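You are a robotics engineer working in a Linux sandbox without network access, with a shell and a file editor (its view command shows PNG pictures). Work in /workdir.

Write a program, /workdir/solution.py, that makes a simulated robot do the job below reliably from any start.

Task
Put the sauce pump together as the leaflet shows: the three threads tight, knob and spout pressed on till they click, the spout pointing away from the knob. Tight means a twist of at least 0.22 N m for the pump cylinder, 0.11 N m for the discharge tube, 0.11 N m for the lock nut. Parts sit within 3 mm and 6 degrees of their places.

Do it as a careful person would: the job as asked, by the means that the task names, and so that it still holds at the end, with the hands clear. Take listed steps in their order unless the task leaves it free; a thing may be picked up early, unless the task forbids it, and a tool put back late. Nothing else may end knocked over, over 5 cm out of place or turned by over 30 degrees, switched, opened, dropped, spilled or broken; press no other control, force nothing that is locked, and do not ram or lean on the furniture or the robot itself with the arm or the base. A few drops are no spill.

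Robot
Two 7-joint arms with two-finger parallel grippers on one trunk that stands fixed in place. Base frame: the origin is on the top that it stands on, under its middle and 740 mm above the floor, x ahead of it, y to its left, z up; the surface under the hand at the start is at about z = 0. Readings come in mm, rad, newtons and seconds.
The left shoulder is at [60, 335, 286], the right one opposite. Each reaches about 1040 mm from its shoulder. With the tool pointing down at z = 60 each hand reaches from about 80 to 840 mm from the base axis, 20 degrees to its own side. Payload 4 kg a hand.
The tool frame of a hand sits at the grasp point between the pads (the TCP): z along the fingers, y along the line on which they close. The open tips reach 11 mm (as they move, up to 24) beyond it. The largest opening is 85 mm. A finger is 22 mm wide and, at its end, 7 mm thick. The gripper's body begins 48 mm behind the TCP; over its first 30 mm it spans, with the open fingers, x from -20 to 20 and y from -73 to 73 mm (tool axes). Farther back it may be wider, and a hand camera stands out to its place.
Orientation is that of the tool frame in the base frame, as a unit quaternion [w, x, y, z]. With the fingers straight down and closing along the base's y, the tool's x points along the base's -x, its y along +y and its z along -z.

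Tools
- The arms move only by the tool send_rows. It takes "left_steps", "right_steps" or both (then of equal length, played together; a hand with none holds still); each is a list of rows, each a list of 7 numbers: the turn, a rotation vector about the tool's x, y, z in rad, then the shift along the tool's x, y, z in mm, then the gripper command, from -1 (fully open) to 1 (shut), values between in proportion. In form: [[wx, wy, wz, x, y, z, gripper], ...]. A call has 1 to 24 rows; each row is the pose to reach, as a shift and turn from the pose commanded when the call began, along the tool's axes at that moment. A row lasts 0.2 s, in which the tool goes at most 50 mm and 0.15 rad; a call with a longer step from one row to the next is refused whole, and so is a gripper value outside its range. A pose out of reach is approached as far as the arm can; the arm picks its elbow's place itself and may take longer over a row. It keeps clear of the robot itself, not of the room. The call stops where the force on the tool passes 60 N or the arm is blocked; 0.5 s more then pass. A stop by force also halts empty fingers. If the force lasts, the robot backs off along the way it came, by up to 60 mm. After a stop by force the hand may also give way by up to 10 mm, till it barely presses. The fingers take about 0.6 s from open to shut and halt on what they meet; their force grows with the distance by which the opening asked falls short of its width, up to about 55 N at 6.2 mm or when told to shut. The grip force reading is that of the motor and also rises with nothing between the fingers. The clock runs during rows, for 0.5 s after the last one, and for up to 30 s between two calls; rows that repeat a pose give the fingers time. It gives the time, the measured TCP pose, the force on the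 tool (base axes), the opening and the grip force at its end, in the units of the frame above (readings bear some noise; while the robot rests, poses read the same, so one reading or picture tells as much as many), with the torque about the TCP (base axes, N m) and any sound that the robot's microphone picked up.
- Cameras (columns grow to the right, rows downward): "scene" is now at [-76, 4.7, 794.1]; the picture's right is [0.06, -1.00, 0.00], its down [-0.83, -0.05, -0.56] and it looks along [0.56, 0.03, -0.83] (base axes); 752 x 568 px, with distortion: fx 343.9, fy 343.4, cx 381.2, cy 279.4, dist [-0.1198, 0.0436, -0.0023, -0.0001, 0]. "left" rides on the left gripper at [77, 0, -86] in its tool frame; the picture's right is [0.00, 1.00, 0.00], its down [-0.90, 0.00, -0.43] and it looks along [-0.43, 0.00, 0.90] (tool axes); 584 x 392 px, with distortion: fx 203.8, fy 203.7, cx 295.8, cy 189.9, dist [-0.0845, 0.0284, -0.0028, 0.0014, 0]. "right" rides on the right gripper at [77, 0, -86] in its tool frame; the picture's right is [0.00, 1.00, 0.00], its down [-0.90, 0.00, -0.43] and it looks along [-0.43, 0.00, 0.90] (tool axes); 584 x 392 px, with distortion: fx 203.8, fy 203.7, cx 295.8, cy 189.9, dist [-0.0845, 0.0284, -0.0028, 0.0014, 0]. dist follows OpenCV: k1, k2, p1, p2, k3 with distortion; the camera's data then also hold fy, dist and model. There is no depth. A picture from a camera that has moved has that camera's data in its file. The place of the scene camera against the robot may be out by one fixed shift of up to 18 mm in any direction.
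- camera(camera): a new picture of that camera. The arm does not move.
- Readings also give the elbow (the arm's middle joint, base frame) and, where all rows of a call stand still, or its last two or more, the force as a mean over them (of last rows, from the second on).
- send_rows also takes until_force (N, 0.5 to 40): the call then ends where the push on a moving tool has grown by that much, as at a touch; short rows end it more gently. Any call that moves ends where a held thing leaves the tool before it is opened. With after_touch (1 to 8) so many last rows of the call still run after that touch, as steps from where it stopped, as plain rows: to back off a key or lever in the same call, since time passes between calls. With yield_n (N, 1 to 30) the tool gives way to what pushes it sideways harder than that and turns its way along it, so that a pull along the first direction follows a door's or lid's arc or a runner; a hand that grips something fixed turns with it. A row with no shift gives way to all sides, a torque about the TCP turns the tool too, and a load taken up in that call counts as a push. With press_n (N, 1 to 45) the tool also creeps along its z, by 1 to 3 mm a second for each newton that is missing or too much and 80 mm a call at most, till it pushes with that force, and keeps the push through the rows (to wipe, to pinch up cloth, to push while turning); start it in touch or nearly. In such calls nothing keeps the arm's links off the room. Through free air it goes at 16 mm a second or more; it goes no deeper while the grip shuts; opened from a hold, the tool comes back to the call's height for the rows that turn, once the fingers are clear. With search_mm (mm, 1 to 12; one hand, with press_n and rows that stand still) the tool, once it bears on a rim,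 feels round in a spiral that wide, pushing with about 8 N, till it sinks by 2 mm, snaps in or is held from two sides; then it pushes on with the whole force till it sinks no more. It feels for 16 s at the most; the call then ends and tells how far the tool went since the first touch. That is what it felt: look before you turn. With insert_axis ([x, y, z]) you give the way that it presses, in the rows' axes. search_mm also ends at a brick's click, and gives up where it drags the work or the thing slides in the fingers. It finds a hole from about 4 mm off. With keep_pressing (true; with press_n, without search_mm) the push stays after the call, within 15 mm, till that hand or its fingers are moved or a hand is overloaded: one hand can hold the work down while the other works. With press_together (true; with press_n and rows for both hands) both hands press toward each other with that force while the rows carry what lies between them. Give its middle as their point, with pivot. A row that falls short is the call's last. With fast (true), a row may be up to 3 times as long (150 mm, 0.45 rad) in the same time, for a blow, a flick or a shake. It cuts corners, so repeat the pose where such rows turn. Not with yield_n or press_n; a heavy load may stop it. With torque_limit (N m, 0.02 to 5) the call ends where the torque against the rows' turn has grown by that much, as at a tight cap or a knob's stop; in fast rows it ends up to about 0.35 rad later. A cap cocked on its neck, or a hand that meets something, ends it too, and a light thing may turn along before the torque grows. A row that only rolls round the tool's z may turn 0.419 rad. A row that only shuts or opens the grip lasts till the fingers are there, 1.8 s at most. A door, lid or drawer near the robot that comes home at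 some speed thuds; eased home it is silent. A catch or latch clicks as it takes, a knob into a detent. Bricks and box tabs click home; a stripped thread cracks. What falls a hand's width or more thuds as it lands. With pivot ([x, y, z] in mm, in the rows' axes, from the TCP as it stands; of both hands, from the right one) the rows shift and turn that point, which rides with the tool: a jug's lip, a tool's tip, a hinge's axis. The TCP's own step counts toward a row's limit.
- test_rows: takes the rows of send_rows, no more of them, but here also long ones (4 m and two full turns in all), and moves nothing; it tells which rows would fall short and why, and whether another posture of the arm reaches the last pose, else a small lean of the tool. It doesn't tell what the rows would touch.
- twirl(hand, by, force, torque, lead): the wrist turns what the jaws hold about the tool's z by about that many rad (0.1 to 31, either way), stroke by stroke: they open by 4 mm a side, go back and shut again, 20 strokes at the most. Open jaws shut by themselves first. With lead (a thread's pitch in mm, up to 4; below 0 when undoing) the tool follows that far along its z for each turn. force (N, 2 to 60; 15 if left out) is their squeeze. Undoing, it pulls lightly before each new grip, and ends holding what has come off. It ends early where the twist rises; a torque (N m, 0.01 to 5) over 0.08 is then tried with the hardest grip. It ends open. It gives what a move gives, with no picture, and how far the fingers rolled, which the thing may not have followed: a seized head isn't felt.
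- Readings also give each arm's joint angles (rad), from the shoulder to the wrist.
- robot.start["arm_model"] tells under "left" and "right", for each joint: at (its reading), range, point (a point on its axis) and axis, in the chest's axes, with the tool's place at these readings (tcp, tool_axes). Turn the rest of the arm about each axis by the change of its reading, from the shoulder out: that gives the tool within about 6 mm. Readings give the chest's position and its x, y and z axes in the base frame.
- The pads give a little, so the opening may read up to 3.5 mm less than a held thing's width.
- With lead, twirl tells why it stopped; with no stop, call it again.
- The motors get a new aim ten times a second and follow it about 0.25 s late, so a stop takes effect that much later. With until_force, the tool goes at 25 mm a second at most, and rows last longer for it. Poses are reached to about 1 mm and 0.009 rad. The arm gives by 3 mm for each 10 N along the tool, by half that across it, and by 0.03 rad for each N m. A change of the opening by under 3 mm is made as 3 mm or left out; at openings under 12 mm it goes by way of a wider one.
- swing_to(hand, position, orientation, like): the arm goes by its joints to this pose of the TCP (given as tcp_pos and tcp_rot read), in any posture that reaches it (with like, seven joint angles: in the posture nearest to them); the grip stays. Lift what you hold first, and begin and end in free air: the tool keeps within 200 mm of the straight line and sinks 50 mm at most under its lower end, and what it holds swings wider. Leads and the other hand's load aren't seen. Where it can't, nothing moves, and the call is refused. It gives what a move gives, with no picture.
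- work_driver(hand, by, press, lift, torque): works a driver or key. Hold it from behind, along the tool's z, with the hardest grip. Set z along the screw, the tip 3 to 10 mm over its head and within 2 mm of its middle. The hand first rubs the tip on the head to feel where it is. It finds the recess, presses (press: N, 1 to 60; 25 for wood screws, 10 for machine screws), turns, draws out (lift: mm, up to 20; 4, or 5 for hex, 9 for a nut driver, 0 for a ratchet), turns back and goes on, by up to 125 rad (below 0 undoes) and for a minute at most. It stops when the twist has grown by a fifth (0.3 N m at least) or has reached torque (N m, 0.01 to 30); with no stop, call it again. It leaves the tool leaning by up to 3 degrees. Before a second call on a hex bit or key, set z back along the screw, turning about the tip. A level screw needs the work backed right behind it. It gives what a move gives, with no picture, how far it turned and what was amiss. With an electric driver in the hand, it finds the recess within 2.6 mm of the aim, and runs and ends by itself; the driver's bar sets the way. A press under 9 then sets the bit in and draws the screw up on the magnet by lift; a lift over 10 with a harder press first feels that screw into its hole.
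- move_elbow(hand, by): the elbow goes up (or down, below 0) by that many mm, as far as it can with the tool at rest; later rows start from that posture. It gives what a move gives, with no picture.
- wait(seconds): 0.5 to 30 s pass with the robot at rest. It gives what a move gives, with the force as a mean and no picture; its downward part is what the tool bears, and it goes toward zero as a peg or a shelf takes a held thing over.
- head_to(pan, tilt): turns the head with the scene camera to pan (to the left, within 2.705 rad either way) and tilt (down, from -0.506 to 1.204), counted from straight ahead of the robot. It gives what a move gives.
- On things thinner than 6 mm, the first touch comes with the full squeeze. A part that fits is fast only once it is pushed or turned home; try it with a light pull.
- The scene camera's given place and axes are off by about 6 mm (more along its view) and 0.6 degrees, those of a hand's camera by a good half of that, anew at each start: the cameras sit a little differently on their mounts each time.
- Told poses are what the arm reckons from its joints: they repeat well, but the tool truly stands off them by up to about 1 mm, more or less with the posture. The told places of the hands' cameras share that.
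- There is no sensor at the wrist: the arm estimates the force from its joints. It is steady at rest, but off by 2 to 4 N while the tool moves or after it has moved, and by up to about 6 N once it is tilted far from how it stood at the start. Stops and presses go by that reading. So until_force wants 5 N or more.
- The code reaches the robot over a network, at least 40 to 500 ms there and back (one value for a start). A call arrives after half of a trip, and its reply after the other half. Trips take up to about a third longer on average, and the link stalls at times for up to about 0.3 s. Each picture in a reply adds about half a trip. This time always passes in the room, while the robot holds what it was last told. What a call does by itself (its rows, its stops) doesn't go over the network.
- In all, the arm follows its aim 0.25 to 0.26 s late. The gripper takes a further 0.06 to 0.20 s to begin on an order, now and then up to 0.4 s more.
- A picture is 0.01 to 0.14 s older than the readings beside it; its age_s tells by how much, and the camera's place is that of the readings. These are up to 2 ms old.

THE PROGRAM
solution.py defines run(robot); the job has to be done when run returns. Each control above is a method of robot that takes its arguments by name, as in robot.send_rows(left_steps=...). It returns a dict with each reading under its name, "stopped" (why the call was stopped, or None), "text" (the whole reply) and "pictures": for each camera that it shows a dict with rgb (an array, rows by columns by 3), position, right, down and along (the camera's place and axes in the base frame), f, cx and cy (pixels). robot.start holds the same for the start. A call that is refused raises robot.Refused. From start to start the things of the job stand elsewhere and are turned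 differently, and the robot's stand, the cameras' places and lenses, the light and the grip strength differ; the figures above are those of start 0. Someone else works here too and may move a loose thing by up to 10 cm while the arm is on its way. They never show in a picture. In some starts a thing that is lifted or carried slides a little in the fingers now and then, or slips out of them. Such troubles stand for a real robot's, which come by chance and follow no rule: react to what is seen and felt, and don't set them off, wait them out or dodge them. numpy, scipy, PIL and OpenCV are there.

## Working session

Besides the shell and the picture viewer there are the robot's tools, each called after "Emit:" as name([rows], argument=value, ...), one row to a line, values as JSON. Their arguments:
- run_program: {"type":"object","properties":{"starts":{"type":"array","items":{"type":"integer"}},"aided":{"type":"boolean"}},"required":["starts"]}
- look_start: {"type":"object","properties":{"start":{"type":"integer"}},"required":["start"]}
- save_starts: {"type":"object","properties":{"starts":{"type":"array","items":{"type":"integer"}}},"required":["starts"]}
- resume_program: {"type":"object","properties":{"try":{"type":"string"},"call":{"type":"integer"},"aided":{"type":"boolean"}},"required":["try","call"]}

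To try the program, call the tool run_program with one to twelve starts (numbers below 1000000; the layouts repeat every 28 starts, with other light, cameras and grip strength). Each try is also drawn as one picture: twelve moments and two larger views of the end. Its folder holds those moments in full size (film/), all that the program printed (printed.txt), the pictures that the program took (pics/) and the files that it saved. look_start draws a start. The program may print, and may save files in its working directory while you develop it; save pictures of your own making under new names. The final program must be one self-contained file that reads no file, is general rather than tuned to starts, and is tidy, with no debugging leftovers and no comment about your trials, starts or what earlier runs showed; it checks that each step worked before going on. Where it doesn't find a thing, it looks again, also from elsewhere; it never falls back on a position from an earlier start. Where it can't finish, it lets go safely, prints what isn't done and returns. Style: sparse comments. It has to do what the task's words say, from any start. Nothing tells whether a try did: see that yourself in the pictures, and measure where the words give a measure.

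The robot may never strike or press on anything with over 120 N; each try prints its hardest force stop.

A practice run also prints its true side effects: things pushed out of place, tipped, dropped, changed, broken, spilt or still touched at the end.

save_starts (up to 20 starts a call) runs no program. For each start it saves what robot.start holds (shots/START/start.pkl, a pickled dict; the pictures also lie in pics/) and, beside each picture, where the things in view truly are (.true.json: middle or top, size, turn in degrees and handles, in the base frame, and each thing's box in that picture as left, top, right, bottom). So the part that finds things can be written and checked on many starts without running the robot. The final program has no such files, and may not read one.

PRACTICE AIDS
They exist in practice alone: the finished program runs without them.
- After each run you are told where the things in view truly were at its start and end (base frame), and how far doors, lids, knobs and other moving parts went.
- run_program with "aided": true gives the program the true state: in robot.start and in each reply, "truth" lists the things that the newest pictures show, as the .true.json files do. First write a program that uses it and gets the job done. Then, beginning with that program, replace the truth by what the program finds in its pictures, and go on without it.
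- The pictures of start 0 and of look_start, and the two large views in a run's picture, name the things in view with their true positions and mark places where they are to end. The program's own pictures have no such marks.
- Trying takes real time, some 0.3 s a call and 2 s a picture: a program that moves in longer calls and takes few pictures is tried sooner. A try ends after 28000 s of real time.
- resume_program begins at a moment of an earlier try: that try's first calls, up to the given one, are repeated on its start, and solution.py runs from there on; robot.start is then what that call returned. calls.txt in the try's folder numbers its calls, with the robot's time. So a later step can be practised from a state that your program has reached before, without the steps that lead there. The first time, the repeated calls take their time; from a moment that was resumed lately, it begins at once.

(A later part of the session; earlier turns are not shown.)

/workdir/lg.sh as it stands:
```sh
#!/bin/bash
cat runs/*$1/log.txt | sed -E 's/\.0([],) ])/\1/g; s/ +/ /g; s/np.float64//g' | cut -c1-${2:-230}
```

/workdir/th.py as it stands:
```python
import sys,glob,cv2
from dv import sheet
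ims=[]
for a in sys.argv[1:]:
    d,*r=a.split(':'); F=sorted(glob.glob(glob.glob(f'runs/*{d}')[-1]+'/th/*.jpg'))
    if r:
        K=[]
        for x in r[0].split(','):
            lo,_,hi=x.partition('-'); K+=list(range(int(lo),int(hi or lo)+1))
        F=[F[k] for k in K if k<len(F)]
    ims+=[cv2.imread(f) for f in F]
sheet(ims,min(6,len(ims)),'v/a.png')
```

```bash
cd /workdir && ./lg.sh 054_start108 260 | tail -22;  ./lg.sh 055_start108 260 | tail -22; ./lg.sh 056_start88 260 | tail -22; for s in 124 125 127 126 129; do echo == $s; n=$(grep -m1 "taken seal" runs/059_start$s/log.txt | sed -E 's/.* c([0-9]+)\].*/\1/'); sed -n "$((n-7)),$((n+4))p" runs/059_start$s/calls.txt | tr '\n' ';'; echo; done
```

```text
[265s c115] examine seal 0.2s True [-130.8 -104.6 22.5] t 0 like 1.17 th [0, 1]
[265s c116] {'name': 'cylinder seal', 'centre': [651, -28, 23], 'size': [45, 45, 5], 'yaw': 135, 'tilt': 0, 'foot_top_z': [20, 25]}
[273s c123] shut w43.1 f1.9 z0 [ 0. 0.1 12.4] [-0.2 0.4 11.3] t1 w43.1 f1.9
[274s c125] step 2.3 23 [-0.2 0.2 13.6] t1 w42.8 f0.3 [ 1.1 -0.5 -0.9]
[275s c127] step 2.9 24 [-0.5 0.1 13.2] t1 w43.1 f2 [ 1.8 -0.7 -1.7]
[276s c129] step 5.6 24 [-0.1 -0.2 15.9] t1 w43.1 f0.7 [ 0.3 -0.8 -2.2]
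[277s c131] step 5.9 24 [-0.1 -0.3 16.2] t1 w43.1 f1.2 [ 0.1 -1. -2.9]
[279s c133] step 7.9 24 [ 0. -0.2 18.2] t0 w43.1 f0.7 [ 1.7 -1.7 -1.4]
[279s c133] T 0 11 9 43.1 52 lost 24 w43.1 f1.9 z0 [ 0. 0.1 12.4] camx 0.0
[284s c140] > wait {'seconds': 6.0} 
[291s c141] T 0 11 9 43.4 52 OK 28 w43.1 f0 z0 [ 0. -0.4 12.6] | [-0.3 -0.4 15.3] t0 w43.1 f0 | [-0.3 0.5 15.2] t0 w43.1 f0.1 camx 0.0
[299s c152] > wait {'seconds': 6.0} 
[305s c153] T 0 11 9 43.45 52 OK 28 w43.1 f0.2 z0 [-0.2 0.4 13. ] | [-0.8 -0.2 15.2] t2 w43.7 f0.6 | [-0.5 -0. 15.4] t2 w43.7 f0.2 camx 0.0
[313s c164] > wait {'seconds': 6.0} 
[320s c165] T 0 11 9 43.35 47 OK 28 w43.1 f0.1 z0 [-0.2 0.4 12.7] | [-0.5 0.4 16. ] t0 w43.7 f0.7 | [-0.5 0.2 15.8] t0 w43.7 f0.3 camx 0.0
[327s c174] > wait {'seconds': 6.0} 
[334s c175] T 0 11 9 43.4 70 OK 27 w43.7 f0.1 z0 [ 0. 0.3 13.4] | [-0.7 -0.5 16.9] t1 w43.7 f0.3 | [-0.8 -0.3 16.9] t1 w43.7 f0.4 camx 0.0
[342s c186] > wait {'seconds': 6.0} 
[349s c187] T 0 11 9 43.1 47 OK 27 w43.7 f0 z0 [-0.6 -0.2 12.7] | [-1.1 -0.4 16.2] t1 w43.7 f0.5 | [-1. -0.4 16.4] t1 w43.7 f0.2 camx 0.0
[358s c198] > wait {'seconds': 6.0} 
[365s c199] T 0 11 9 43.6 47 OK 27 w43.7 f0 z0 [ 0.2 0.3 13.3] | [ 0.7 -0.5 17. ] t14 w43.7 f1.3 | [ 0.7 -0.3 17. ] t14 w43.7 f1.2 camx 0.0
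[369s c202] not home {'name': 'cylinder seal', 'centre': [672, -27, 35], 'size': [45, 45, 5], 'yaw': 90, 'tilt': 90, 'foot_top_z': [3, 66]}
[289s c130] T 15 9 OK 43.3:44.8/8.2 44.0:44.8/2.7 44.4:44.8/1.4 44.8:44.8/0.3 | [-0.4 0.1 12.1] t0 w44.8 f0.1 | [-0.6 0.1 12.2] t0 w44.8 f0.1
[304s c147] > wait {'seconds': 8.0} 
[313s c148] T 8 9 OK 43.3:44.5/2.7 43.7:44.5/4.8 44.2:44.5/1.7 44.6:44.5/0.1 | [-0.1 -0.7 13.3] t0 w44.5 f0.4 | [-0.2 0.1 12.8] t0 w44.5 f0.8
[324s c161] > wait {'seconds': 8.0} 
[333s c162] T 4 9 OK 43.3:44.0/2.7 43.7:44.0/0.5 | [-0.2 -0.5 12.2] t0 w44 f0 | [-0.2 0.3 12.9] t0 w44 f0.2
[341s c173] > wait {'seconds': 8.0} 
[350s c174] T 0 9 OK 43.3:43.1/1.6 43.6:43.1/0.4 | [ 0. -0.3 12.2] t0 w43.1 f0.3 | [-0.2 0.6 11.6] t0 w43.1 f0.3
[353s c176] carried [-0.5 0.1 12.1] t0 w43.1 f0.4
[363s c189] > wait {'seconds': 8.0} 
[372s c190] T 0 1.3 OK 43.3:43.7/0.6 | [ 0.3 -0.3 20.3] t0 w43.7 f0.8 | [ 0.4 -0. 20.3] t0 w43.7 f0.6
[382s c204] > wait {'seconds': 8.0} 
[390s c205] T 0 1.3 OK 43.0:43.7/0.2 | [ 0. -0.2 20.9] t0 w43.7 f0.1 | [-0.1 -0.3 20.5] t0 w43.7 f0.2
[400s c218] T 0 1.3 lost 42.7:42.3/0 | [-1. -0.6 28.7] t0 w42.3 f0.0
[411s c232] T 8 1.3 lost 43.3:43.7/1.4 43.6:44.0/0.7 | [-1. 0.5 28. ] t0 w43.7 f0.1
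[420s c243] T 15 1.3 lost 43.3:44.0/0.8 | [ 0.9 0.2 28.8] t0 w43.7 f0.0
[429s c255] T 0 1.3 lost 42.0:42.0/0.7 | [-0.2 -0.8 28.3] t0 w41.7 f0.0
[438s c267] T 0 1.3 lost 40.0:40.0/0.9 | [-0. 1. 29.] t0 w39.5 f0.1
[447s c279] T 0 1.3 lost 36.0:36.1/1 | [-1.1 0.1 27.9] t0 w35.6 f0.1
[457s c295] > wait {'seconds': 8.0} 
[466s c296] wall 6 [ -0.4 -17.5 22.3] t0 w8.7 f16.5 | [ -0.3 -17.8 23.2] t0 w8.7 f15.7 | [ -0.4 -18. 22.1] t0 w8.7 f15.7
[479s c313] > wait {'seconds': 8.0} 
[488s c314] wall 0 [ 0.2 -17.2 22.4] t0 w8.7 f60.6 | [ 0.5 -17.8 23.2] t0 w8.7 f60.5 | [ 0.1 -18.1 22.6] t0 w8.7 f60.6
[1420s c796] tighten False need 0.12 (-1.9,-2.4)133/-61/134/1 21 (-2.1,-2.4)133/-61/134/-1 9 (-2.3,-2.4)133/-61/134/-4 -5 (-2.3,-2.4)133/-61/134/-6 -14 (-2.4,-2.3)133/-61/134/-9 11 (-2.1,-2.3)133/-61/134/-11 8 (-2,-2.3)133/-61/134/-14 4 (-2,-2.5)133/-61/134/-1
[1470s c856] tighten True need 0.12 (-2,-2.1)134/-61/134/-66 9 (-2,-2.2)134/-61/134/-68 -3 (-2,-2.3)134/-61/134/-71 7 (-1.8,-2.3)133/-61/134/-74 6 (-1.9,-2.5)133/-61/133/-76 8 (-1.7,-2.6)133/-61/133/-78 -7 (-1.6,-2.6)133/-61/133/-81 6 (-1.7,-2.7)133/-61/133/-8
[1478s c867] X on press 6 F [-1. -1. 7.] w 28 (-1.3,-5.2)133/-61/131/-114 31 (-1.2,-5.6)133/-61/130/-115 34 (-1.2,-5.8)133/-61/130/-115 23 (-1.2,-6.1)133/-61/130/-116 31 (-1.8,-6.4)133/-62/130/-116 24 (-2.5,-6.4)133/-62/130/-116
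[1487s c879] X back press 0 F [-1. 2. 2.] w 26.8 (-3,-6.5)133/-62/130/-116 -23 (-2.8,-6.1)133/-61/130/-115 -13 (-2.7,-6.1)133/-61/130/-115 -4 (-2.5,-5.9)133/-61/130/-115 2 (-2.7,-5.8)133/-61/130/-115 -5 (-2.4,-5.9)133/-61/130/-115
[1498s c894] X on again press 6 F [0. 0. 6.] w 28 (-2.7,-5.9)133/-61/130/-115 54 (-2.8,-6.2)133/-62/130/-116 46 (-2.9,-6.2)133/-62/130/-116 39 (-3.2,-6.4)133/-62/130/-116 28 (-3,-6.6)133/-62/130/-116 23 (-3.1,-6.7)132/-62/129/-116 22 (-3.4,-6.8)132/-62/129/-11
[1513s c902] pump 2.0s sup 0.38 moved 0.4 [-1.1 -3.1] -2.1 [46, 47]
[1513s c902] inspect lock nut like 0.85 d [ 0.1 -0.3 0.7] rot [ 0.5 -0.4 0. ] [48, 49] True
[1524s c906] pump 2.2s sup 0.47 moved 0.5 [-0.8 -3.5] -3.2 [50, 51]
[1524s c906] inspect bridge plate like 0.89 d [-0.2 1.8 -0.3] rot [ 0.2 -0.3 -3.4] [52, 53] True
[1532s c910] pump 0.7s sup 0.43 moved 0.5 [-0.4 -3.4] -3.1 [54, 55]
[1532s c910] inspect bridge plate like 0.98 d [-0.1 -0. -0.3] rot [-0.2 -0. -0.4] [56, 57] True
[1544s c918] swivel bridge plate 2.5 [('ge plate', [-1.3, -3.6, 119.1], 132, 0, [116, 121]), ('rge tube', [36.2, -5.7, 94.1], -61, 0, [26, 161]), ('lock nut', [36.2, -5.7, 127.1], -114, 0, [121, 133]), ('mp spout', [267.4, 50, 19.1], -42, 95, [6, 33]), ('ump b
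[1550s c922] pump 2.1s sup 0.43 moved 0.4 [-0.5 -3.7] -3.2 [58, 59]
[1550s c922] inspect bridge plate like 1.05 d [ 0.1 0.7 -0.7] rot [ 0. -0.3 -0.2] [60, 61] True
[1550s c923] true_plate hole [-22.8 0.8 116. ] [('ge plate', [-1.3, -3.6, 119.1], 132, 0, [116, 121]), ('cylinder', [-25.3, -3.6, 73.1], 77, 0, [31, 116]), ('rge tube', [36.2, -5.7, 94.1], -61, 0, [26, 161]), ('lock nut', [36.2, -5.7, 127.1], -114, 0, [121, 13
[1550s c924] [('plunger', [-26.1, -2.9, 134.1], -145, 0, [50, 218]), ('ge plate', [-1.3, -3.6, 119.1], 132, 0, [116, 121]), ('lock nut', [36.2, -5.7, 127.1], -114, 0, [121, 133]), ('ump body', [-2, -4.3, 25.1], 132, 0, [12, 38])]
[1550s c924] === checkpoint lock nut
[1558s c928] pump 2.3s sup 0.43 moved 0.5 [-0.7 -3.3] -3 [62, 63]
[1558s c928] inspect bridge plate like 0.93 d [ 0.2 -0.3 -0.1] rot [-0.2 -0. -0.3] [64, 65] True
[1574s c937] swivel bridge plate 2.9 [('ge plate', [-1.3, -5, 119.1], 134, 0, [116, 121]), ('rge tube', [36.2, -5.7, 94.1], -59, 0, [26, 161]), ('lock nut', [36.2, -5.7, 127.1], -111, 0, [121, 133]), ('mp spout', [267.4, 50, 19.1], -42, 95, [6, 33]), ('ump bod
[1579s c941] pump 2.1s sup 0.43 moved 0.9 [-0.3 -4.1] -3 [66, 67]
[1579s c941] inspect bridge plate like 1.00 d [-0.3 -0.8 -0.4] rot [ 0.4 -0.1 2.5] [68, 69] True
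== 124
143 327.6 s camera;144 329.5 s send_rows;145 332.1 s send_rows;146 333.1 s send_rows;147 334.1 s send_rows;148 335.5 s send_rows;149 337.1 s send_rows;150 337.4 s camera;151 340.5 s send_rows;152 340.9 s camera;153 345.1 s send_rows;154 345.4 s camera;
== 125
112 244.5 s camera;113 246.1 s send_rows;114 248.5 s send_rows;115 249.3 s send_rows;116 250.0 s send_rows;117 251.2 s send_rows;118 252.6 s send_rows;119 252.7 s camera;120 258.3 s send_rows;121 258.4 s camera;122 262.1 s send_rows;123 262.1 s camera;
== 127
118 303.7 s camera;119 305.8 s send_rows;120 308.5 s send_rows;121 309.6 s send_rows;122 310.7 s send_rows;123 312.0 s send_rows;124 313.6 s send_rows;125 314.0 s camera;126 317.9 s send_rows;127 318.3 s camera;128 322.5 s send_rows;129 322.9 s camera;
== 126
115 280.6 s camera;116 282.4 s send_rows;117 285.0 s send_rows;118 285.9 s send_rows;119 286.9 s send_rows;120 288.0 s send_rows;121 289.5 s send_rows;122 289.8 s camera;123 295.1 s send_rows;124 295.4 s camera;125 300.6 s send_rows;126 300.8 s camera;
== 129
120 289.8 s camera;121 291.6 s send_rows;122 294.1 s send_rows;123 295.0 s send_rows;124 295.9 s send_rows;125 297.0 s send_rows;126 298.5 s send_rows;127 298.7 s camera;128 304.8 s send_rows;129 306.0 s send_rows;130 306.2 s camera;131 310.3 s send_rows;
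```

```bash
cd /workdir && for d in runs/05[7-9]_*; do echo $(basename $d) $(grep -B1 -A4 -m1 -E "taken seal" $d/log.txt | grep -E "held seal|taken" | sed -E 's/\[[0-9]+s c[0-9]+\]//; s/th [0-9]+//; s/ +/ /g; s/held seal//; s/end.*//; s/taken seal width//' | tr '\n' '|'); done; python3 th.py 058_start120:36-42 059_start126:20-26 059_start132:20-30 >/dev/null; grep -E "held seal" runs/05[89]_*/log.txt | sed -E 's/runs.(.*).log.*th ([0-9]+)/\1:\2/' | awk -F: '!s[$1]++' | tr '\n' ' '
```

```text
057_start84 0.49 d [0.4 0.33 0.06] [-0.3 0.9 0. ] | taken seal wid.2/45.0 now 43.2 grip 0.0| 0.53 d [ 0.36 -0.25 0.06] [-0.1 0.6 -0. ] |
057_start87 0.60 d [-0.09 -0.12 1.76] [ 0.1 -0.3 0. ] | taken seal wid.2/45.0 now 43.2 grip 0.1| 0.62 d [ 0.25 -0. 0.08] [ 0.2 0.6 -0. ] |
058_start120 0.47 d [-0.1 -0.08 0.04] [ 0. 2.1 -0. ] | taken seal wid.2/45.0 now 43.2 grip 0.0| 0.49 d [-0. 0.13 0.05] [-0.2 0.7 0. ] |
058_start136 0.60 d [-0.08 -0.18 0.03] [-0. 0.7 -0. ] | taken seal wid.3/45.0 now 43.3 grip 0.6| 0.61 d [-0. 0.1 0.04] [-0. -0.8 0. ] |
059_start123 0.52 d [-0.07 0.19 0.03] [ 0. 0.4 -0. ] | taken seal wid.2/45.0 now 43.2 grip 0.5| 0.51 d [-0.02 -0.02 0.03] [-0.1 -0.5 0. ] |
059_start124 0.52 d [-0.09 -0.04 1.73] [-0.2 0.3 0. ] | taken seal wid.2/45.0 now 43.2 grip 0.9| 0.29 d [-0.04 -0.04 4.65] [-0.1 -0.5 0. ] |
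059_start125 0.45 d [-0.33 0.22 0.02] [-0.2 1.4 0. ] | taken seal wid.2/45.0 now 43.7 grip 1.1| 0.12 d [ 0.18 -1.14 -0. ] [ 0. -0.6 0. ] |
059_start126 0.60 d [-0.06 -0.08 2.16] [ 0. -0.2 0. ] | taken seal wid.2/45.0 now 43.2 grip 0.1| 0.58 d [0.11 0.03 0.05] [0.1 0.7 0. ] |
059_start127 0.50 d [-0.08 -0.17 6.13] [ 0.1 0.4 -0. ] | taken seal wid.2/45.0 now 43.2 grip 0.7| 0.10 d [ 0.11 -0.17 0. ] [0. 0.1 0. ] |
059_start128 0.58 d [-0.1 -0.05 1.67] [ 0.1 0.3 -0. ] | taken seal wid.2/45.0 now 43.2 grip 0.4| 0.60 d [-0.01 0.01 0.04] [ 0. -0.1 -0. ] |
059_start129 0.52 d [0.14 0.09 0.03] [-0.1 0.3 0. ] | taken seal wid.1/45.0 now 43.1 grip 0.4| 0.52 d [0.16 0. 0.04] [-0.1 -0.6 -0. ] |
059_start130 0.49 d [0.08 0.07 0.06] [ 0. 1.6 -0. ] | taken seal wid.2/45.0 now 43.2 grip 0.1| 0.49 d [ 0.12 -0.05 0.08] [-0.2 0.1 0. ] |
059_start131 0.51 d [-0.14 -0.2 3.55] [ 0.1 0.5 -0. ] | taken seal wid.2/45.0 now 43.2 grip 0.6| 0.52 d [0.01 0.06 0.03] [ 0.1 -0.4 -0. ] |
059_start132 0.42 d [0.06 0.12 0. ] [-0.1 -1.1 -0. ] | taken seal wid.7/45.0 now 43.7 grip 0.8| 0.49 d [ 0.29 -0.13 0.02] [-0.4 -1.8 -0. ] |
059_start133 0.51 d [-0.1 0.01 0.01] [ 0.1 -0.2 0. ] | taken seal wid.2/45.0 now 43.2 grip 0.2| 0.52 d [-0.14 0.03 0.04] [0.1 0.1 0. ] |
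059_start134 0.63 d [0.14 0.1 5.31] [-0.1 -1.5 -0. ] | taken seal wid.2/45.0 now 43.2 grip 0.1| 0.62 d [ 0.06 -0.02 0.01] [-0.1 -0. -0. ] |
058_start120:26 058_start136:22 059_start123:38 059_start124:28 059_start125:22 059_start126:22 059_start127:22 059_start128:27 059_start129:22 059_start130:33 059_start131:24 059_start132:22 059_start133:22 059_start134:22 
```

```bash
cd /workdir && ./lg.sh 059_start130 190 | sed -n '/checkpoint lock nut/,$p' | grep -v "Trace\|File\|\^\^" | head -50; ./lg.sh 059_start134 190 | sed -n '/checkpoint seal/,$p' | grep -v "Trace\|File\|\^\^" | head -60
```

```text
[1606s c915] === checkpoint lock nut
[1606s c915] plan guide bush 3.9s right to [-135.8 54. 20.7] t30.5 w 28 pitch 90 tool tilt 36 -> 60 from [-303.4 102.3 14.8] t 126.5
[1618s c920] examine guide bush 1.1s True [-300.5 98.6 14.8] t 125.5 like 0.44 th [133, 134]
[1628s c926] taken guide bush width 28.0/28 now 28 grip 20.1
[1632s c928] held guide bush 0.42 d [-2.25 0.05 1.64] [-0. 4.3 -0. ] end [-11.67 0.04 21.72] th 135
[1637s c932] plan guide bush 2.0s right final w 28 pitch 25 tool tilt 25 -> 25 from [-132. 54. 19.5] t 0.0
[1649s c938] examine guide bush 0.8s False [-137.1 52.9 19.5] t 0 like 1.22 th [136, 137]
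[1649s c938] plan guide bush 2.1s right final w 28 pitch 25 tool tilt 25 -> 25 from [-137.1 52.9 19.5] t 0.0
[1658s c943] examine guide bush 0.8s True [-137.4 52.9 19.5] t 0 like 1.20 th [138, 139]
[1668s c949] taken guide bush width 24.3/28 now 24 grip 0.0
[1677s c953] pump 0.6s sup 0.57 moved 0.4 [-3.8 -2.3] -5.2 [140, 141]
[1677s c953] held guide bush 0.11 d [-0.27 0.42 -0.13] [-0. -0.1 0. ] end [-4.3 0.39 32.98] th 142
[1677s c953] ! insert the guide bush does not sit in the fingers as it should
[1677s c953] PRINT guide bush: the guide bush does not sit in the fingers as it should
[1681s c955] held guide bush 0.19 d [-0.08 0.13 -0.04] [0. 0. 0.] end [-4.37 0.53 32.95] th 143
[1694s c966] search 1.4s 3 views; missing []
[1694s c966] plan guide bush 2.0s right final w 28 pitch 25 tool tilt 24 -> 25 from [-137.2 52.8 19.6] t 0.9
[1704s c971] examine guide bush 0.7s True [-136.6 52.9 19.5] t 0 like 1.25 th [144, 145]
[1712s c977] > send_rows {} stopped in row 4 (right hand): the held thing left the tool; 
[1713s c977] ! take the guide bush slipped from the fingers
[1713s c977] PRINT guide bush: the guide bush slipped from the fingers
[1723s c986] search 1.4s 3 views; missing []
[1723s c986] plan guide bush 1.9s right final w 28 pitch 25 tool tilt 25 -> 25 from [-132.8 59. 19.6] t 1.4
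[1743s c993] examine guide bush 1.1s False [-132.8 58.7 19. ] t 176.7 like 0.76 th [146, 147]
[1743s c993] ! next_move no hand can take the guide bush
[1743s c993] PRINT guide bush: no hand can take the guide bush
[1784s c1001] search 1.4s 3 views; missing []
[1784s c1001] plan guide bush 2.0s right final w 28 pitch 25 tool tilt 25 -> 25 from [-133. 59. 19.5] t 0.6
[1804s c1008] examine guide bush 1.2s False [-133.6 58.8 20. ] t 176.7 like 0.77 th [148, 149]
[1804s c1008] ! next_move no hand can take the guide bush
[1804s c1008] PRINT guide bush: no hand can take the guide bush
[1846s c1016] search 1.1s 3 views; missing []
[1846s c1016] plan guide bush 1.8s right final w 28 pitch 25 tool tilt 25 -> 25 from [-133. 59. 19.5] t 0.2
[1866s c1023] examine guide bush 1.1s False [-132.7 58.7 18.9] t 176.8 like 0.68 th [150, 151]
[1866s c1023] ! next_move no hand can take the guide bush
[1866s c1023] PRINT guide bush: no hand can take the guide bush
[1903s c1031] search 1.0s 3 views; missing []
[1903s c1031] plan guide bush 1.6s right final w 28 pitch 25 tool tilt 25 -> 25 from [-132.8 59.1 19.5] t 0.5
[1923s c1038] examine guide bush 1.0s False [-133.3 58.9 20. ] t 176.7 like 0.66 th [152, 153]
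[1923s c1038] ! next_move no hand can take the guide bush
[1923s c1038] PRINT guide bush: no hand can take the guide bush
[1962s c1046] search 1.2s 3 views; missing []
[1962s c1046] plan guide bush 1.8s right final w 28 pitch 25 tool tilt 25 -> 25 from [-132.9 59.1 19.5] t 0.6
[1982s c1053] examine guide bush 1.0s False [-132.5 58.5 18.9] t 176.1 like 0.66 th [154, 155]
[1982s c1053] ! next_move no hand can take the guide bush
[1982s c1053] PRINT guide bush: no hand can take the guide bush
[2021s c1061] search 1.6s 3 views; missing []
[2021s c1061] plan guide bush 2.2s right final w 28 pitch 25 tool tilt 25 -> 25 from [-132.8 59.2 19.5] t 0.7
[2042s c1068] examine guide bush 1.4s False [-133.4 58.7 19.8] t 177.2 like 0.82 th [156, 157]
[2042s c1068] ! next_move no hand can take the guide bush
[294s c132] === checkpoint seal
[294s c132] plan cylinder 0.3s right to [-180. 6. 12.] t0 w 40.6 pitch 90 tool tilt 23 -> 90 from [-285.9 40.8 32.3] t 87.1
[309s c138] examine cylinder 0.7s True [-286.5 40.7 32.6] t 87.8 like 0.78 th [31, 32]
[319s c144] taken cylinder width 40.5/40.6 now 40.5 grip 42.9
[319s c145] > send_rows {} stopped in row 4 (right hand): the held thing left the tool; 
[321s c145] PRINT cylinder: the cylinder slipped from the fingers
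[324s c148] > send_rows {} heard: thud
[331s c154] search 2.5s 3 views; missing ['cylinder']
[393s c181] search 7.2s 10 views; missing ['cylinder']
[428s c188] search 3.0s 1 views; missing ['cylinder']
[456s c196] > swing_to {'hand': 'left'} 
[463s c200] search 4.0s 3 views; missing ['cylinder']
[472s c202] > swing_to {'hand': 'left'} 
[543s c231] search 9.3s 10 views; missing ['cylinder']
[566s c239] search 5.9s 3 views; missing ['cylinder']
[581s c246] search 6.1s 3 views; missing ['cylinder']
[581s c246] PRINT cylinder: the cylinder is not to be found
[654s c274] search 8.3s 10 views; missing ['cylinder']
[674s c281] search 3.5s 3 views; missing ['cylinder']
[700s c287] search 2.9s 1 views; missing ['cylinder']
[774s c316] search 9.6s 10 views; missing ['cylinder']
[794s c323] search 5.6s 3 views; missing ['cylinder']
[809s c330] search 5.4s 3 views; missing ['cylinder']
[809s c330] PRINT cylinder: the cylinder is not to be found
[883s c359] search 7.9s 10 views; missing ['cylinder']
[902s c366] search 3.0s 3 views; missing ['cylinder']
[927s c372] search 0.9s 1 views; missing []
[927s c372] plan cylinder 11.8s left to [149.7 -29.9 36.7] t90 w 40.6 pitch 120 tool tilt 31 -> 30 from [-263.3 -254.9 21.1] t 89.1
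[991s c385] search 3.9s 2 views; missing ['cylinder']
[1023s c392] search 1.0s 1 views; missing []
[1023s c392] examine cylinder 6.3s False [-198.3 -283.1 22. ] t 89 like 0.23 th [33, 34]
[1023s c392] plan cylinder 0.5s right to [-180. 6. 12.] t0 w 40.6 pitch 90 tool tilt 22 -> 90 from [-198.3 -283.1 22. ] t 89.0
[1042s c399] search 2.2s 2 views; missing ['cylinder']
[1065s c408] search 6.6s 3 views; missing ['cylinder']
[1143s c437] search 8.7s 10 views; missing ['cylinder']
[1162s c442] > swing_to {'hand': 'left'} 
[1169s c446] search 3.7s 3 views; missing ['cylinder']
[1178s c448] > swing_to {'hand': 'left'} 
[1202s c454] search 0.9s 1 views; missing []
[1202s c454] examine cylinder 30.9s False [-231.8 -254.8 20.6] t 91.9 like 0.19 th [35, 36]
[1202s c454] plan cylinder 1.0s left to [192. -30. 12.] t0 w 40.6 pitch 30 tool tilt 62 -> 30 from [-231.8 -254.8 20.6] t 91.9
[1255s c464] > swing_to {'hand': 'left'} 
[1270s c466] search 3.3s 2 views; missing ['cylinder']
[1305s c474] search 1.1s 1 views; missing []
[1305s c474] examine cylinder 6.2s False [-178.1 -282.8 21.3] t 88.3 like 0.17 th [37, 38]
[1305s c474] plan cylinder 0.5s right to [-180. 6. 12.] t0 w 40.6 pitch 90 tool tilt 23 -> 90 from [-178.1 -282.8 21.3] t 88.3
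[1326s c481] search 1.2s 2 views; missing []
[1326s c481] examine cylinder 2.4s False [-182.5 -201.1 43. ] t 87.8 like 0.56 th [39, 40]
[1326s c481] plan cylinder 1.5s right to [192. -30. 12.] t0 w 40.6 pitch 75 tool tilt 26 -> 75 from [-182.5 -201.1 43. ] t 87.8
[1340s c486] search 1.5s 2 views; missing ['cylinder']
[1353s c493] search 4.3s 3 views; missing ['cylinder']
[1430s c523] search 7.1s 10 views; missing ['cylinder']
[1466s c530] search 1.7s 1 views; missing []
[1466s c530] examine cylinder 18.4s False [-138.3 -271.5 35.3] t 63 like 0.23 th [41, 42]
[1466s c530] plan cylinder 2.1s right to [-180. 6. 12.] t0 w 40.6 pitch 90 tool tilt 27 -> 90 from [-138.3 -271.5 35.3] t 63.0
[1480s c535] search 3.7s 2 views; missing ['cylinder']
[1515s c546] search 7.8s 3 views; missing ['cylinder']
[1595s c575] search 8.1s 10 views; missing ['cylinder']
[1632s c582] search 3.1s 1 views; missing ['cylinder']
[1639s c585] search 2.9s 1 views; missing ['cylinder']
```

```bash
cd /workdir && python3 th.py 059_start130:133-139,142,144-149 059_start134:31-36; ls runs/059_start134/film; sed -n 144,150p runs/059_start134/calls.txt
```

```text
00_0s.png
01_54s.png
02_161s.png
03_253s.png
04_407s.png
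05_790s.png
06_973s.png
07_1336s.png
08_1655s.png
09_2046s.png
10_2792s.png
11_3025s.png
144 318.7 s send_rows
145 321.1 s send_rows
146 322.3 s send_rows
147 323.9 s send_rows
148 325.3 s send_rows
149 327.8 s send_rows
150 328.1 s camera
```

View /workdir/v/a.png

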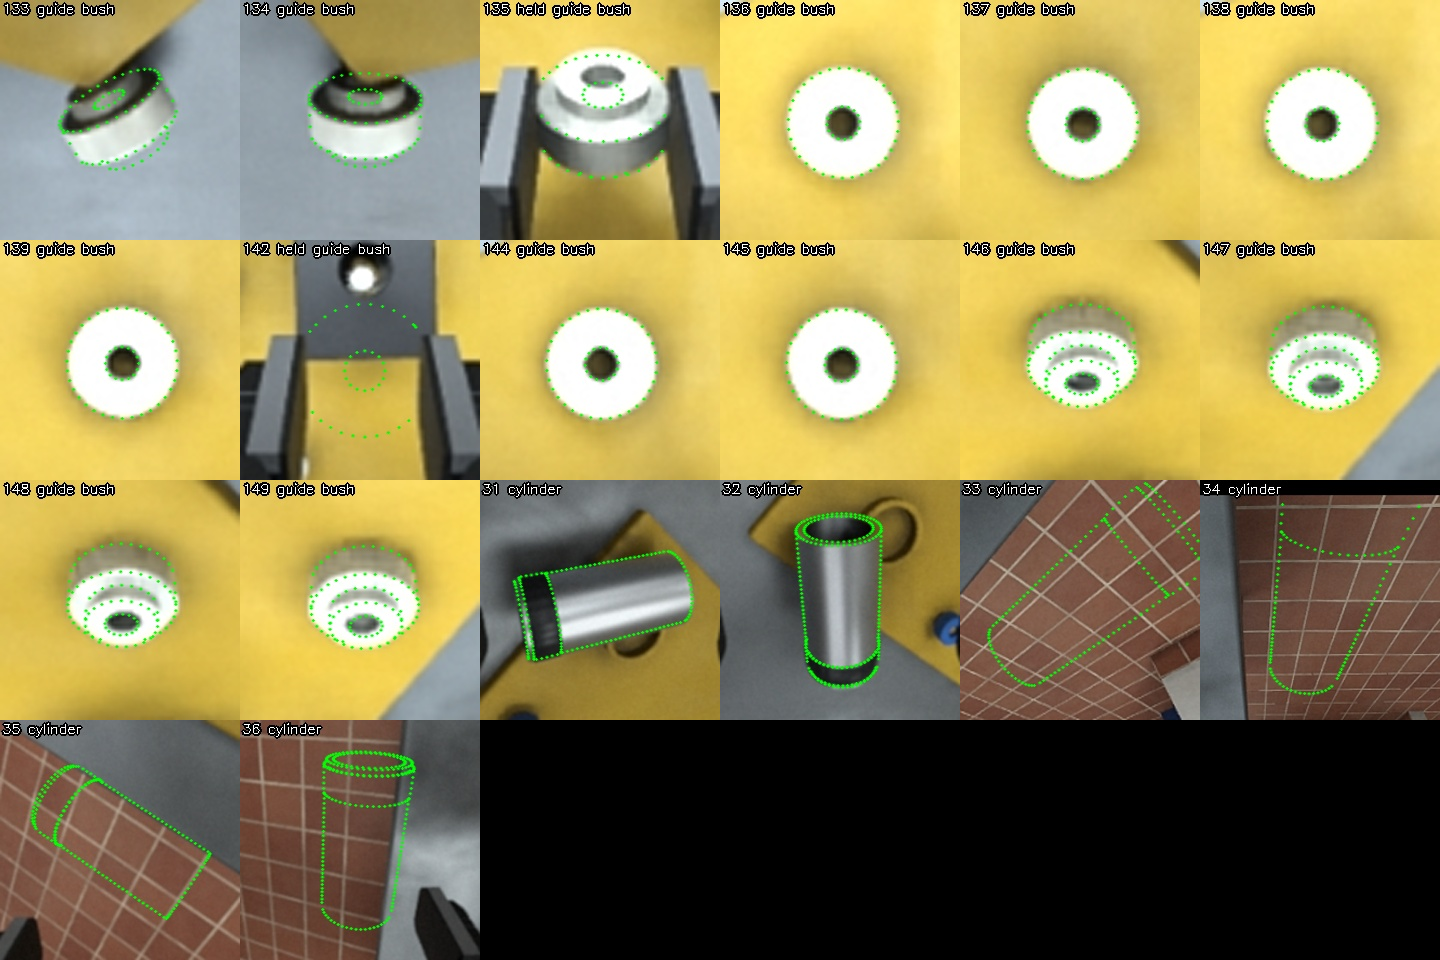

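View /workdir/runs/059_start134/film.png

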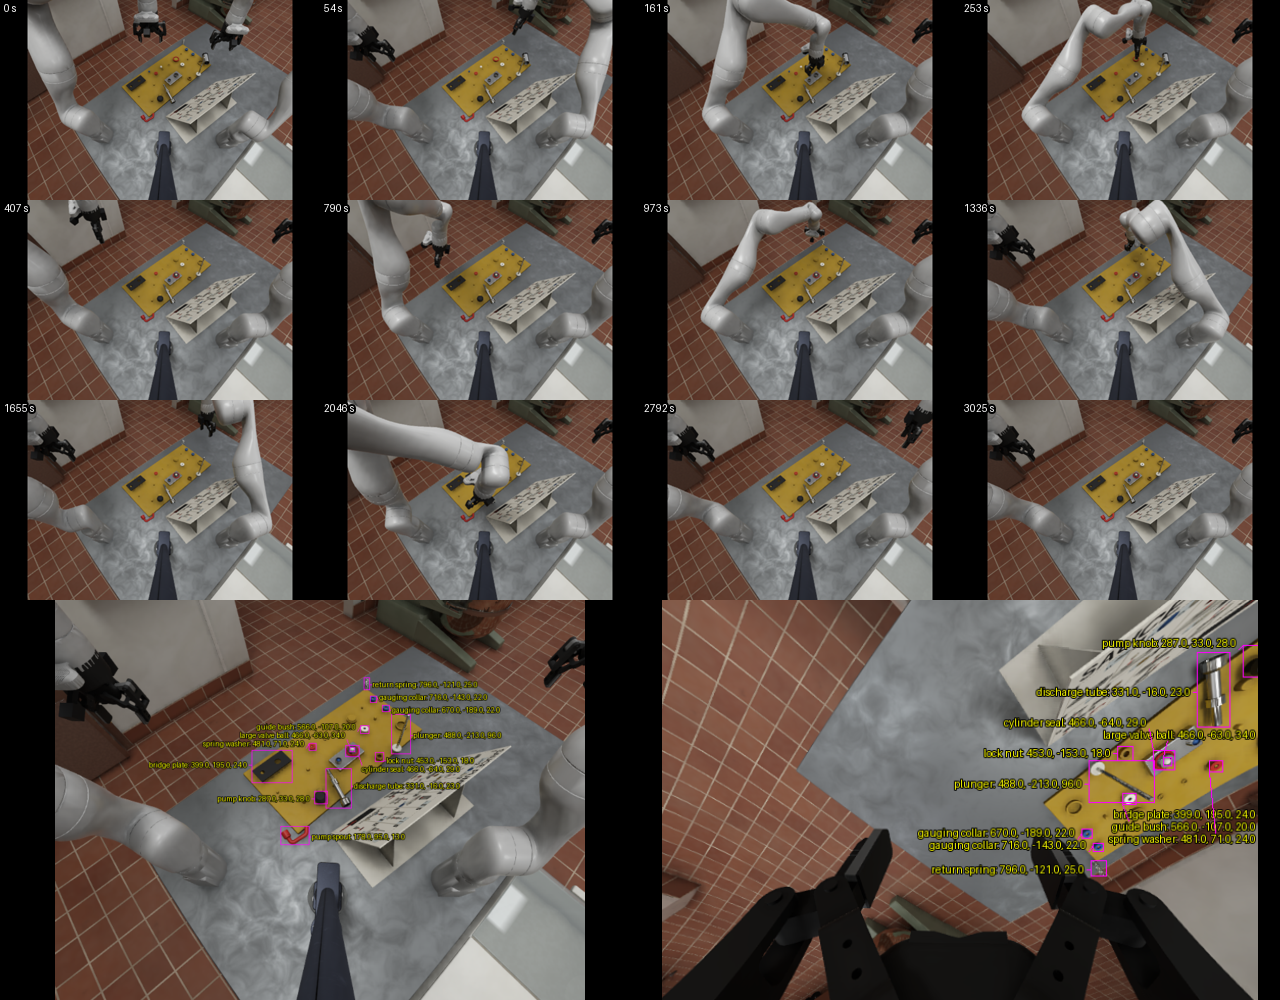

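```bash
cd /workdir && ./lg.sh 059_start133 260 | sed -n '/checkpoint seal/,/checkpoint plunger/p' | sed -E 's/ w[0-9.]+ g[0-9]+//g' | head -100 | cut -c1-220
```

```text
[292s c140] === checkpoint seal
[292s c140] plan cylinder 0.9s left to [-132. -18. 12.] t0 w 40.6 pitch 60 tool tilt 30 -> 60 from [70. 77.8 33.3] t 90.0
[319s c146] examine cylinder 0.1s False [65.2 80. 33.2] t 90.9 like 0.94 th [31]
[319s c146] plan cylinder 0.8s left to [-132. -18. 12.] t0 w 40.6 pitch 75 tool tilt 16 -> 75 from [65.2 80. 33.2] t 90.9
[332s c153] examine cylinder 0.2s True [64. 80.6 32.1] t 91 like 0.93 th [32, 33]
[340s c159] taken cylinder width 39.7/40.6 now 39.7 grip 37.8
[346s c161] held cylinder 0.52 d [ 0.02 -0.02 -0.51] [0. 0.8 0. ] end [-48.67 -0.07 24.31] th 34
[351s c165] plan cylinder 0.4s left final w 40.6 pitch 0 tool tilt 0 -> 0 from [-132. -18. 54.3] t 0.0
[362s c171] examine cylinder 0.7s True [-132.9 -18.6 54.3] t 0 like 0.76 th [35, 36]
[370s c177] > send_rows {} stopped in row 4 (left hand): the held thing left the tool; 
[371s c177] ! take the cylinder slipped from the fingers
[371s c177] PRINT cylinder: the cylinder slipped from the fingers
[412s c191] search 4.9s 3 views; missing ['cylinder']
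[493s c222] search 5.6s 10 views; missing []
[493s c222] plan cylinder 14.1s right to [-174.3 -18.1 36.7] t90 w 40.6 pitch 135 tool tilt 45 -> 45 from [-133.7 -18.5 56.8] t 179.8
[533s c230] examine cylinder 1.1s True [-135.1 -17.2 55.5] t 175.5 like 0.72 th [37, 38]
[543s c236] taken cylinder width 40.8/40.6 now 40.3 grip 37.7
[546s c238] held cylinder 0.44 d [0.14 0.11 0.12] [ 0.1 -0.4 0.1] end [ 48.54 0.28 -35.42] th 39
[552s c242] plan cylinder 1.2s right to [-132. -18. 12.] t0 w 40.6 pitch 45 tool tilt 45 -> 45 from [-132. -18. 32.7] t 90.0
[560s c247] examine cylinder 0.7s True [-128.1 -17.7 32.7] t 90.9 like 0.74 th [40, 41]
[568s c251] taken cylinder width 40.8/40.6 now 40.8 grip 37.9
[572s c253] held cylinder 0.48 d [ 0.85 0.28 -0.6 ] [-0.2 -1.5 0.2] end [47.48 0.72 60.18] th 42
[577s c257] plan cylinder 0.4s right final w 40.6 pitch 0 tool tilt 0 -> 0 from [-132. -18. 54.3] t 0.0
[584s c262] examine cylinder 0.9s True [-132.2 -19.3 54.3] t 0 like 0.56 th [43, 44]
[593s c268] taken cylinder width 40.8/40.6 now 40.8 grip 37.6
[600s c272] pump 0.2s sup 0.54 moved 0.2 [1.1 0.5] -0.1 [45, 46]
[600s c272] held cylinder 0.46 d [-0.53 0.03 -0.23] [ 0.4 0.5 -0. ] end [ 0. -0.13 80.06] th 47
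[600s c272] mouth off (tool) [ 0.35 -0.31 0. ] [48]
[608s c279] probe cylinder sunk 3.9/2 end [-24.5 -0.6 34.1] F [ 2. -1. 0.] 
[614s c280] stroke 9 z 105.8 F [-1. -5. 11.] M 0.27 w 39.7 g 37.3 
[618s c284] fast True
[638s c292] stroke 16 z 85.5 F [ 0. -1. 0.] M 0.19 w 39.7 g 37.8 STOP
[654s c300] stroke 13 z 92.8 F [-0. -2. 1.] M 0.15 w 39.7 g 36.7 STOP
[678s c336] tighten False need 0.30 M22 (0.1); M35 (0); M35 (-0.1); M34 (-0.1); M35 (0); M39 (-0); M40 (0.1); M30 (0.1); M36 (-0.1); M30 (0.1); M31 (0.1
[694s c345] stroke 24 z 93.1 F [ 1. -2. 1.] M 0.29 w 39.7 g 33.8 STOP
[706s c355] stroke 24 z 102.2 F [ 2. -3. 0.] M 0.06 w 40 g 36.9 STOP
[729s c391] tighten False need 0.30 M22 (-0.1); M20 (-0.1); M26 (-0.2); M28 (-0.3); M27 (-0.4); M30 (-0.4); M31 (-0.4); M33 (-0.2); M30 (-0.3); M36 (-0.3); M39 w39.
[740s c400] stroke 24 z 99.2 F [-0. -2. -0.] M 0.20 w 39.7 g 34.3 STOP
[749s c407] stroke 24 z 96.4 F [ 1. -1. 0.] M 0.12 w 39.7 g 33.4 STOP
[772s c444] tighten False need 0.30 M10 (-0.3); M33 (-0.3); M21 (-0.5); M35 (-0.4); M22 (-0.6); M26 (-0.5); M33 (-0.6); M31 (-0.6); M37 (-0.6); M31 (-0.5); M27 w3
[785s c452] stroke 23 z 95.2 F [-2. 0. 1.] M 0.15 w 39.7 g 34.7 STOP
[805s c461] stroke 18 z 84.1 F [ 0. -6. 16.] M 0.22 w 40.3 g 38.2 
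[861s c559] tighten False need 0.37 M13 (-2.2); M25 (-2.1); M21 (-2); M19 (-2.3); M12 (-2.2); M22 (-2.3); M29 (-2.3); M24 (-2.2); M22 (-2.3); M24 (-2.4); M29 w39.
[917s c656] tighten False need 0.37 M9 (-2.7); M21 (-2.6); M29 (-2.5); M29 (-2.5); M27 (-2.1); M40 (-1.9); M45 (-1.8); M42 (-1.8); M39 (-1.8); M38 (-1.9); M30 w39
[975s c755] tighten False need 0.37 M3 (-3.3); M11 (-3.1); M31 (-3); M41 (-2.9); M46 (-2.7); M41 (-2.5); M32 (-2.5); M34 (-2.8); M40 (-2.8); M37 (-3.2); M33 w40
[1031s c854] tighten False need 0.37 M11 (-3.5); M26 (-3.4); M17 (-3.2); M20 (-3.1); M21 (-3); M21 (-3.1); M27 (-3.1); M33 (-3.2); M38 (-3.2); M34 (-3.3); M23 w39
[1089s c954] tighten False need 0.37 M18 (-4.2); M14 (-4.2); M30 (-4.1); M33 (-3.8); M30 (-3.8); M27 (-3.8); M25 (-3.8); M27 (-3.9); M32 (-4.1); M18 (-4.2); M21 w
[1093s c957] PRINT cylinder: the cylinder did not come tight
[1102s c962] pump 1.0s sup 0.41 moved 4.3 [ 0.2 -3.6] -5.2 [49, 50]
[1102s c962] inspect cylinder like 0.92 d [-0.2 0.1 0.4] rot [-0.1 -0.5 0. ] [51, 52] True
[1120s c974] stroke 24 z 111.9 F [ 1. -2. 2.] M 0.11 w 39.7 g 35.6 STOP
[1135s c984] stroke 24 z 107.6 F [ 0. -2. 2.] M 0.15 w 39.7 g 33.4 STOP
[1156s c1019] tighten False need 0.30 M11 (-4.4); M20 (-4.3); M26 (-4.3); M38 (-4.3); M35 (-4.3); M37 (-4.2); M30 (-4.4); M31 (-4.7); M37 (-4.8); M40 (-5.1); M2
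[1169s c1029] stroke 24 z 111.6 F [ 0. -2. 0.] M 0.15 w 39.7 g 37.7 STOP
[1179s c1038] stroke 24 z 112.2 F [0. 0. 2.] M 0.19 w 40.8 g 37.4 STOP
[1200s c1075] tighten False need 0.30 M9 (-4.1); M15 (-4.1); M25 (-4.2); M32 (-4.3); M36 (-4.4); M34 (-4.6); M21 (-5.1); M33 (-5.3); M24 (-5.2); M23 (-5.2); M25 w39
[1211s c1084] stroke 24 z 111.5 F [ 3. -1. -1.] M 0.07 w 39.7 g 35.5 STOP
[1233s c1091] stroke 24 z 109.9 F [ 1. -4. 14.] M 0.48 w 39.7 g 37.1 
[1258s c1128] tighten False need 0.30 M24 (-6.7); M26 (-6.6); M28 (-6.7); M29 (-6.7); M31 (-6.6); M36 (-6.6); M29 (-6.5); M33 (-6.6); M28 (-6.6); M30 (-6.5); M18 
[1278s c1136] stroke 22 z 107.3 F [ 1. -1. 1.] M 0.16 w 39.7 g 38.5 STOP
[1298s c1143] stroke 16 z 107.1 F [ 1. -3. 14.] M 0.36 w 39.7 g 36.2 
[1355s c1242] tighten False need 0.30 M13 (-7); M17 (-7); M21 (-7.1); M16 (-7); M33 (-7); M32 (-7); M35 (-7.1); M29 (-7.2); M36 (-7.3); M32 (-7.4); M23
[1413s c1341] tighten False need 0.30 M10 (-7.3); M23 (-7.4); M29 (-7.4); M34 (-7.5); M40 (-7.6); M36 (-7.5); M36 (-7.5); M34 (-7.5); M32 (-7.4); M36 (-7.5); M2
[1470s c1440] tighten False need 0.30 M12 (-8); M13 (-7.9); M31 (-7.9); M31 (-7.7); M31 (-7.6); M35 (-7.1); M42 (-7.2); M37 (-7.1); M27 (-7.2); M34 (-7.1); M23 
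[1527s c1539] tighten False need 0.30 M6 (-8.8); M13 (-8.8); M24 (-8.8); M32 (-8.7); M27 (-8.7); M24 (-8.8); M27 (-8.7); M26 (-8.6); M21 (-8.7); M18 (-8.7); M28
[1584s c1638] tighten False need 0.30 M11 (-9.3); M18 (-9.4); M19 (-9.4); M37 (-9.4); M37 (-9.4); M26 (-9.4); M36 (-9.4); M39 (-9.4); M37 (-9.4); M41 (-9.5); M36 w3
[1588s c1641] PRINT cylinder: the cylinder did not come tight
[1597s c1646] pump 1.3s sup 0.42 moved 3.6 [-0.4 -7.2] -10.7 [53, 54]
[1597s c1646] inspect cylinder like 0.94 d [ 0. -0.3 0.1] rot [ 0.1 -0.5 0. ] [55, 56] True
[1617s c1659] stroke 24 z 109.4 F [ 3. -1. -1.] M 0.10 w 39.7 g 37.5 STOP
[1642s c1669] stroke 24 z 102.2 F [-3. -5. 17.] M 0.38 w 39.7 g 34.4 
[1666s c1704] tighten False need 0.30 M12 (-11.9); M23 (-11.8); M31 (-11.7); M28 (-11.8); M45 (-11.7); M35 (-11.6); M31 (-11.6); M36 (-11.6); M28 (-11.5); M35 (-1
[1679s c1713] stroke 21 z 110.4 F [ 1. -1. 2.] M 0.16 w 39.7 g 36.1 STOP
[1705s c1723] stroke 24 z 107.9 F [-1. -4. 15.] M 0.41 w 39.7 g 36.6 
[1730s c1760] tighten False need 0.30 M16 (-12.7); M32 (-12.6); M45 (-12.7); M23 (-12.7); M37 (-12.7); M24 (-12.5); M32 (-12.4); M25 (-12.4); M28 (-12.3); M27 (-1
[1751s c1769] stroke 17 z 105.3 F [ 1. -5. 18.] M 0.44 w 39.7 g 36.7 
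[1806s c1867] tighten False need 0.30 M14 (-12.3); M25 (-12.3); M35 (-12.3); M31 (-12.5); M29 (-12.5); M31 (-12.5); M25 (-12.5); M31 (-12.5); M26 (-12.6); M22 (
[1865s c1967] tighten False need 0.30 M19 (-12.8); M31 (-12.8); M27 (-12.8); M29 (-12.8); M38 (-12.7); M32 (-12.8); M30 (-12.8); M33 (-12.7); M33 (-12.8); M40 (-1
[1923s c2067] tighten False need 0.30 M13 (-13.7); M24 (-13.6); M13 (-13.5); M26 (-13.5); M27 (-13.6); M28 (-13.5); M27 (-13.5); M25 (-13.4); M27 (-13.4); M34 (
[1978s c2165] tighten False need 0.30 M17 (-14.4); M23 (-14.2); M36 (-14.3); M30 (-14.3); M18 (-14.1); M29 (-14.1); M36 (-14.1); M36 (-14.1); M34 (-14); M28 (-14.
[2035s c2265] tighten False need 0.30 M18 (-15); M17 (-14.9); M26 (-14.9); M24 (-14.9); M39 (-15); M34 (-15); M33 (-15); M34 (-15); M41 (-15.2); M29 (-15); M34 
[2040s c2268] PRINT cylinder: the cylinder did not come tight
[2048s c2273] pump 1.3s sup 0.43 moved 3.9 [ -0.1 -11. ] -15.8 [57, 58]
[2048s c2273] inspect cylinder like 0.93 d [-0. -0.9 0.3] rot [ 0.1 -0.6 0. ] [59, 60] True
[2066s c2284] stroke 24 z 111.9 F [ 0. -4. 0.] M 0.19 w 39.7 g 37.2 STOP
[2084s c2293] stroke 24 z 110.9 F [-0. -2. 0.] M 0.20 w 39.7 g 36.7 STOP
[2100s c2314] tighten True need 0.30 M15 (-16); M34 (-15.9); M38 (-15.9); M50 (-15.8); M51 (-15.8); M43 (-15.8); M45 (-15.9); 
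[2113s c2322] pump 1.2s sup 0.40 moved 0.6 [ -0.7 -11.3] -15.9 [61, 62]
[2113s c2322] inspect cylinder like 0.95 d [ 0.7 -0.8 0.1] rot [-0.1 0.3 -0. ] [63, 64] True
[2113s c2322] 
[2113s c2322] === checkpoint cylinder
[2113s c2322] plan discharge tube 1.7s left to [-132. -18. 12.] t0 w 11.4 pitch 60 tool tilt 23 -> 60 from [ 92.4 -181.6 22.7] t 82.9
[2138s c2330] examine discharge tube 0.3s True [ 90.1 -183.9 24.1] t 81.9 like 1.19 th [65, 66]
[2146s c2335] taken discharge tube width 12.5/11.4 now 12.5 grip 38.3
[2150s c2337] held discharge tube 0.43 d [ 0.32 0.1 -0.72] [ 0. -1.3 -0.1] end [95.78 -0.11 74.19] th 67
[2156s c2341] plan discharge tube 0.5s left final w 23.4 pitch 0 tool tilt 0 -> 0 from [-132. -18. 79.5] t 0.0
[2167s c2346] examine discharge tube 0.3s True [-132.3 -20.2 79.5] t 0 like 0.90 th [68, 69]
[2176s c2352] taken discharge tube width 23.7/23.4 now 23.7 grip 37.6
[2182s c2356] pump 0.3s sup 0.55 moved 2.3 [ -1.2 -13.5] -16.1 [70, 71]
[2182s c2356] held discharge tube 0.54 d [-0.14 -0.27 -0.09] [ 0.2 -0.5 0. ] end [-1.14 0.04 98.9 ] th 72
```

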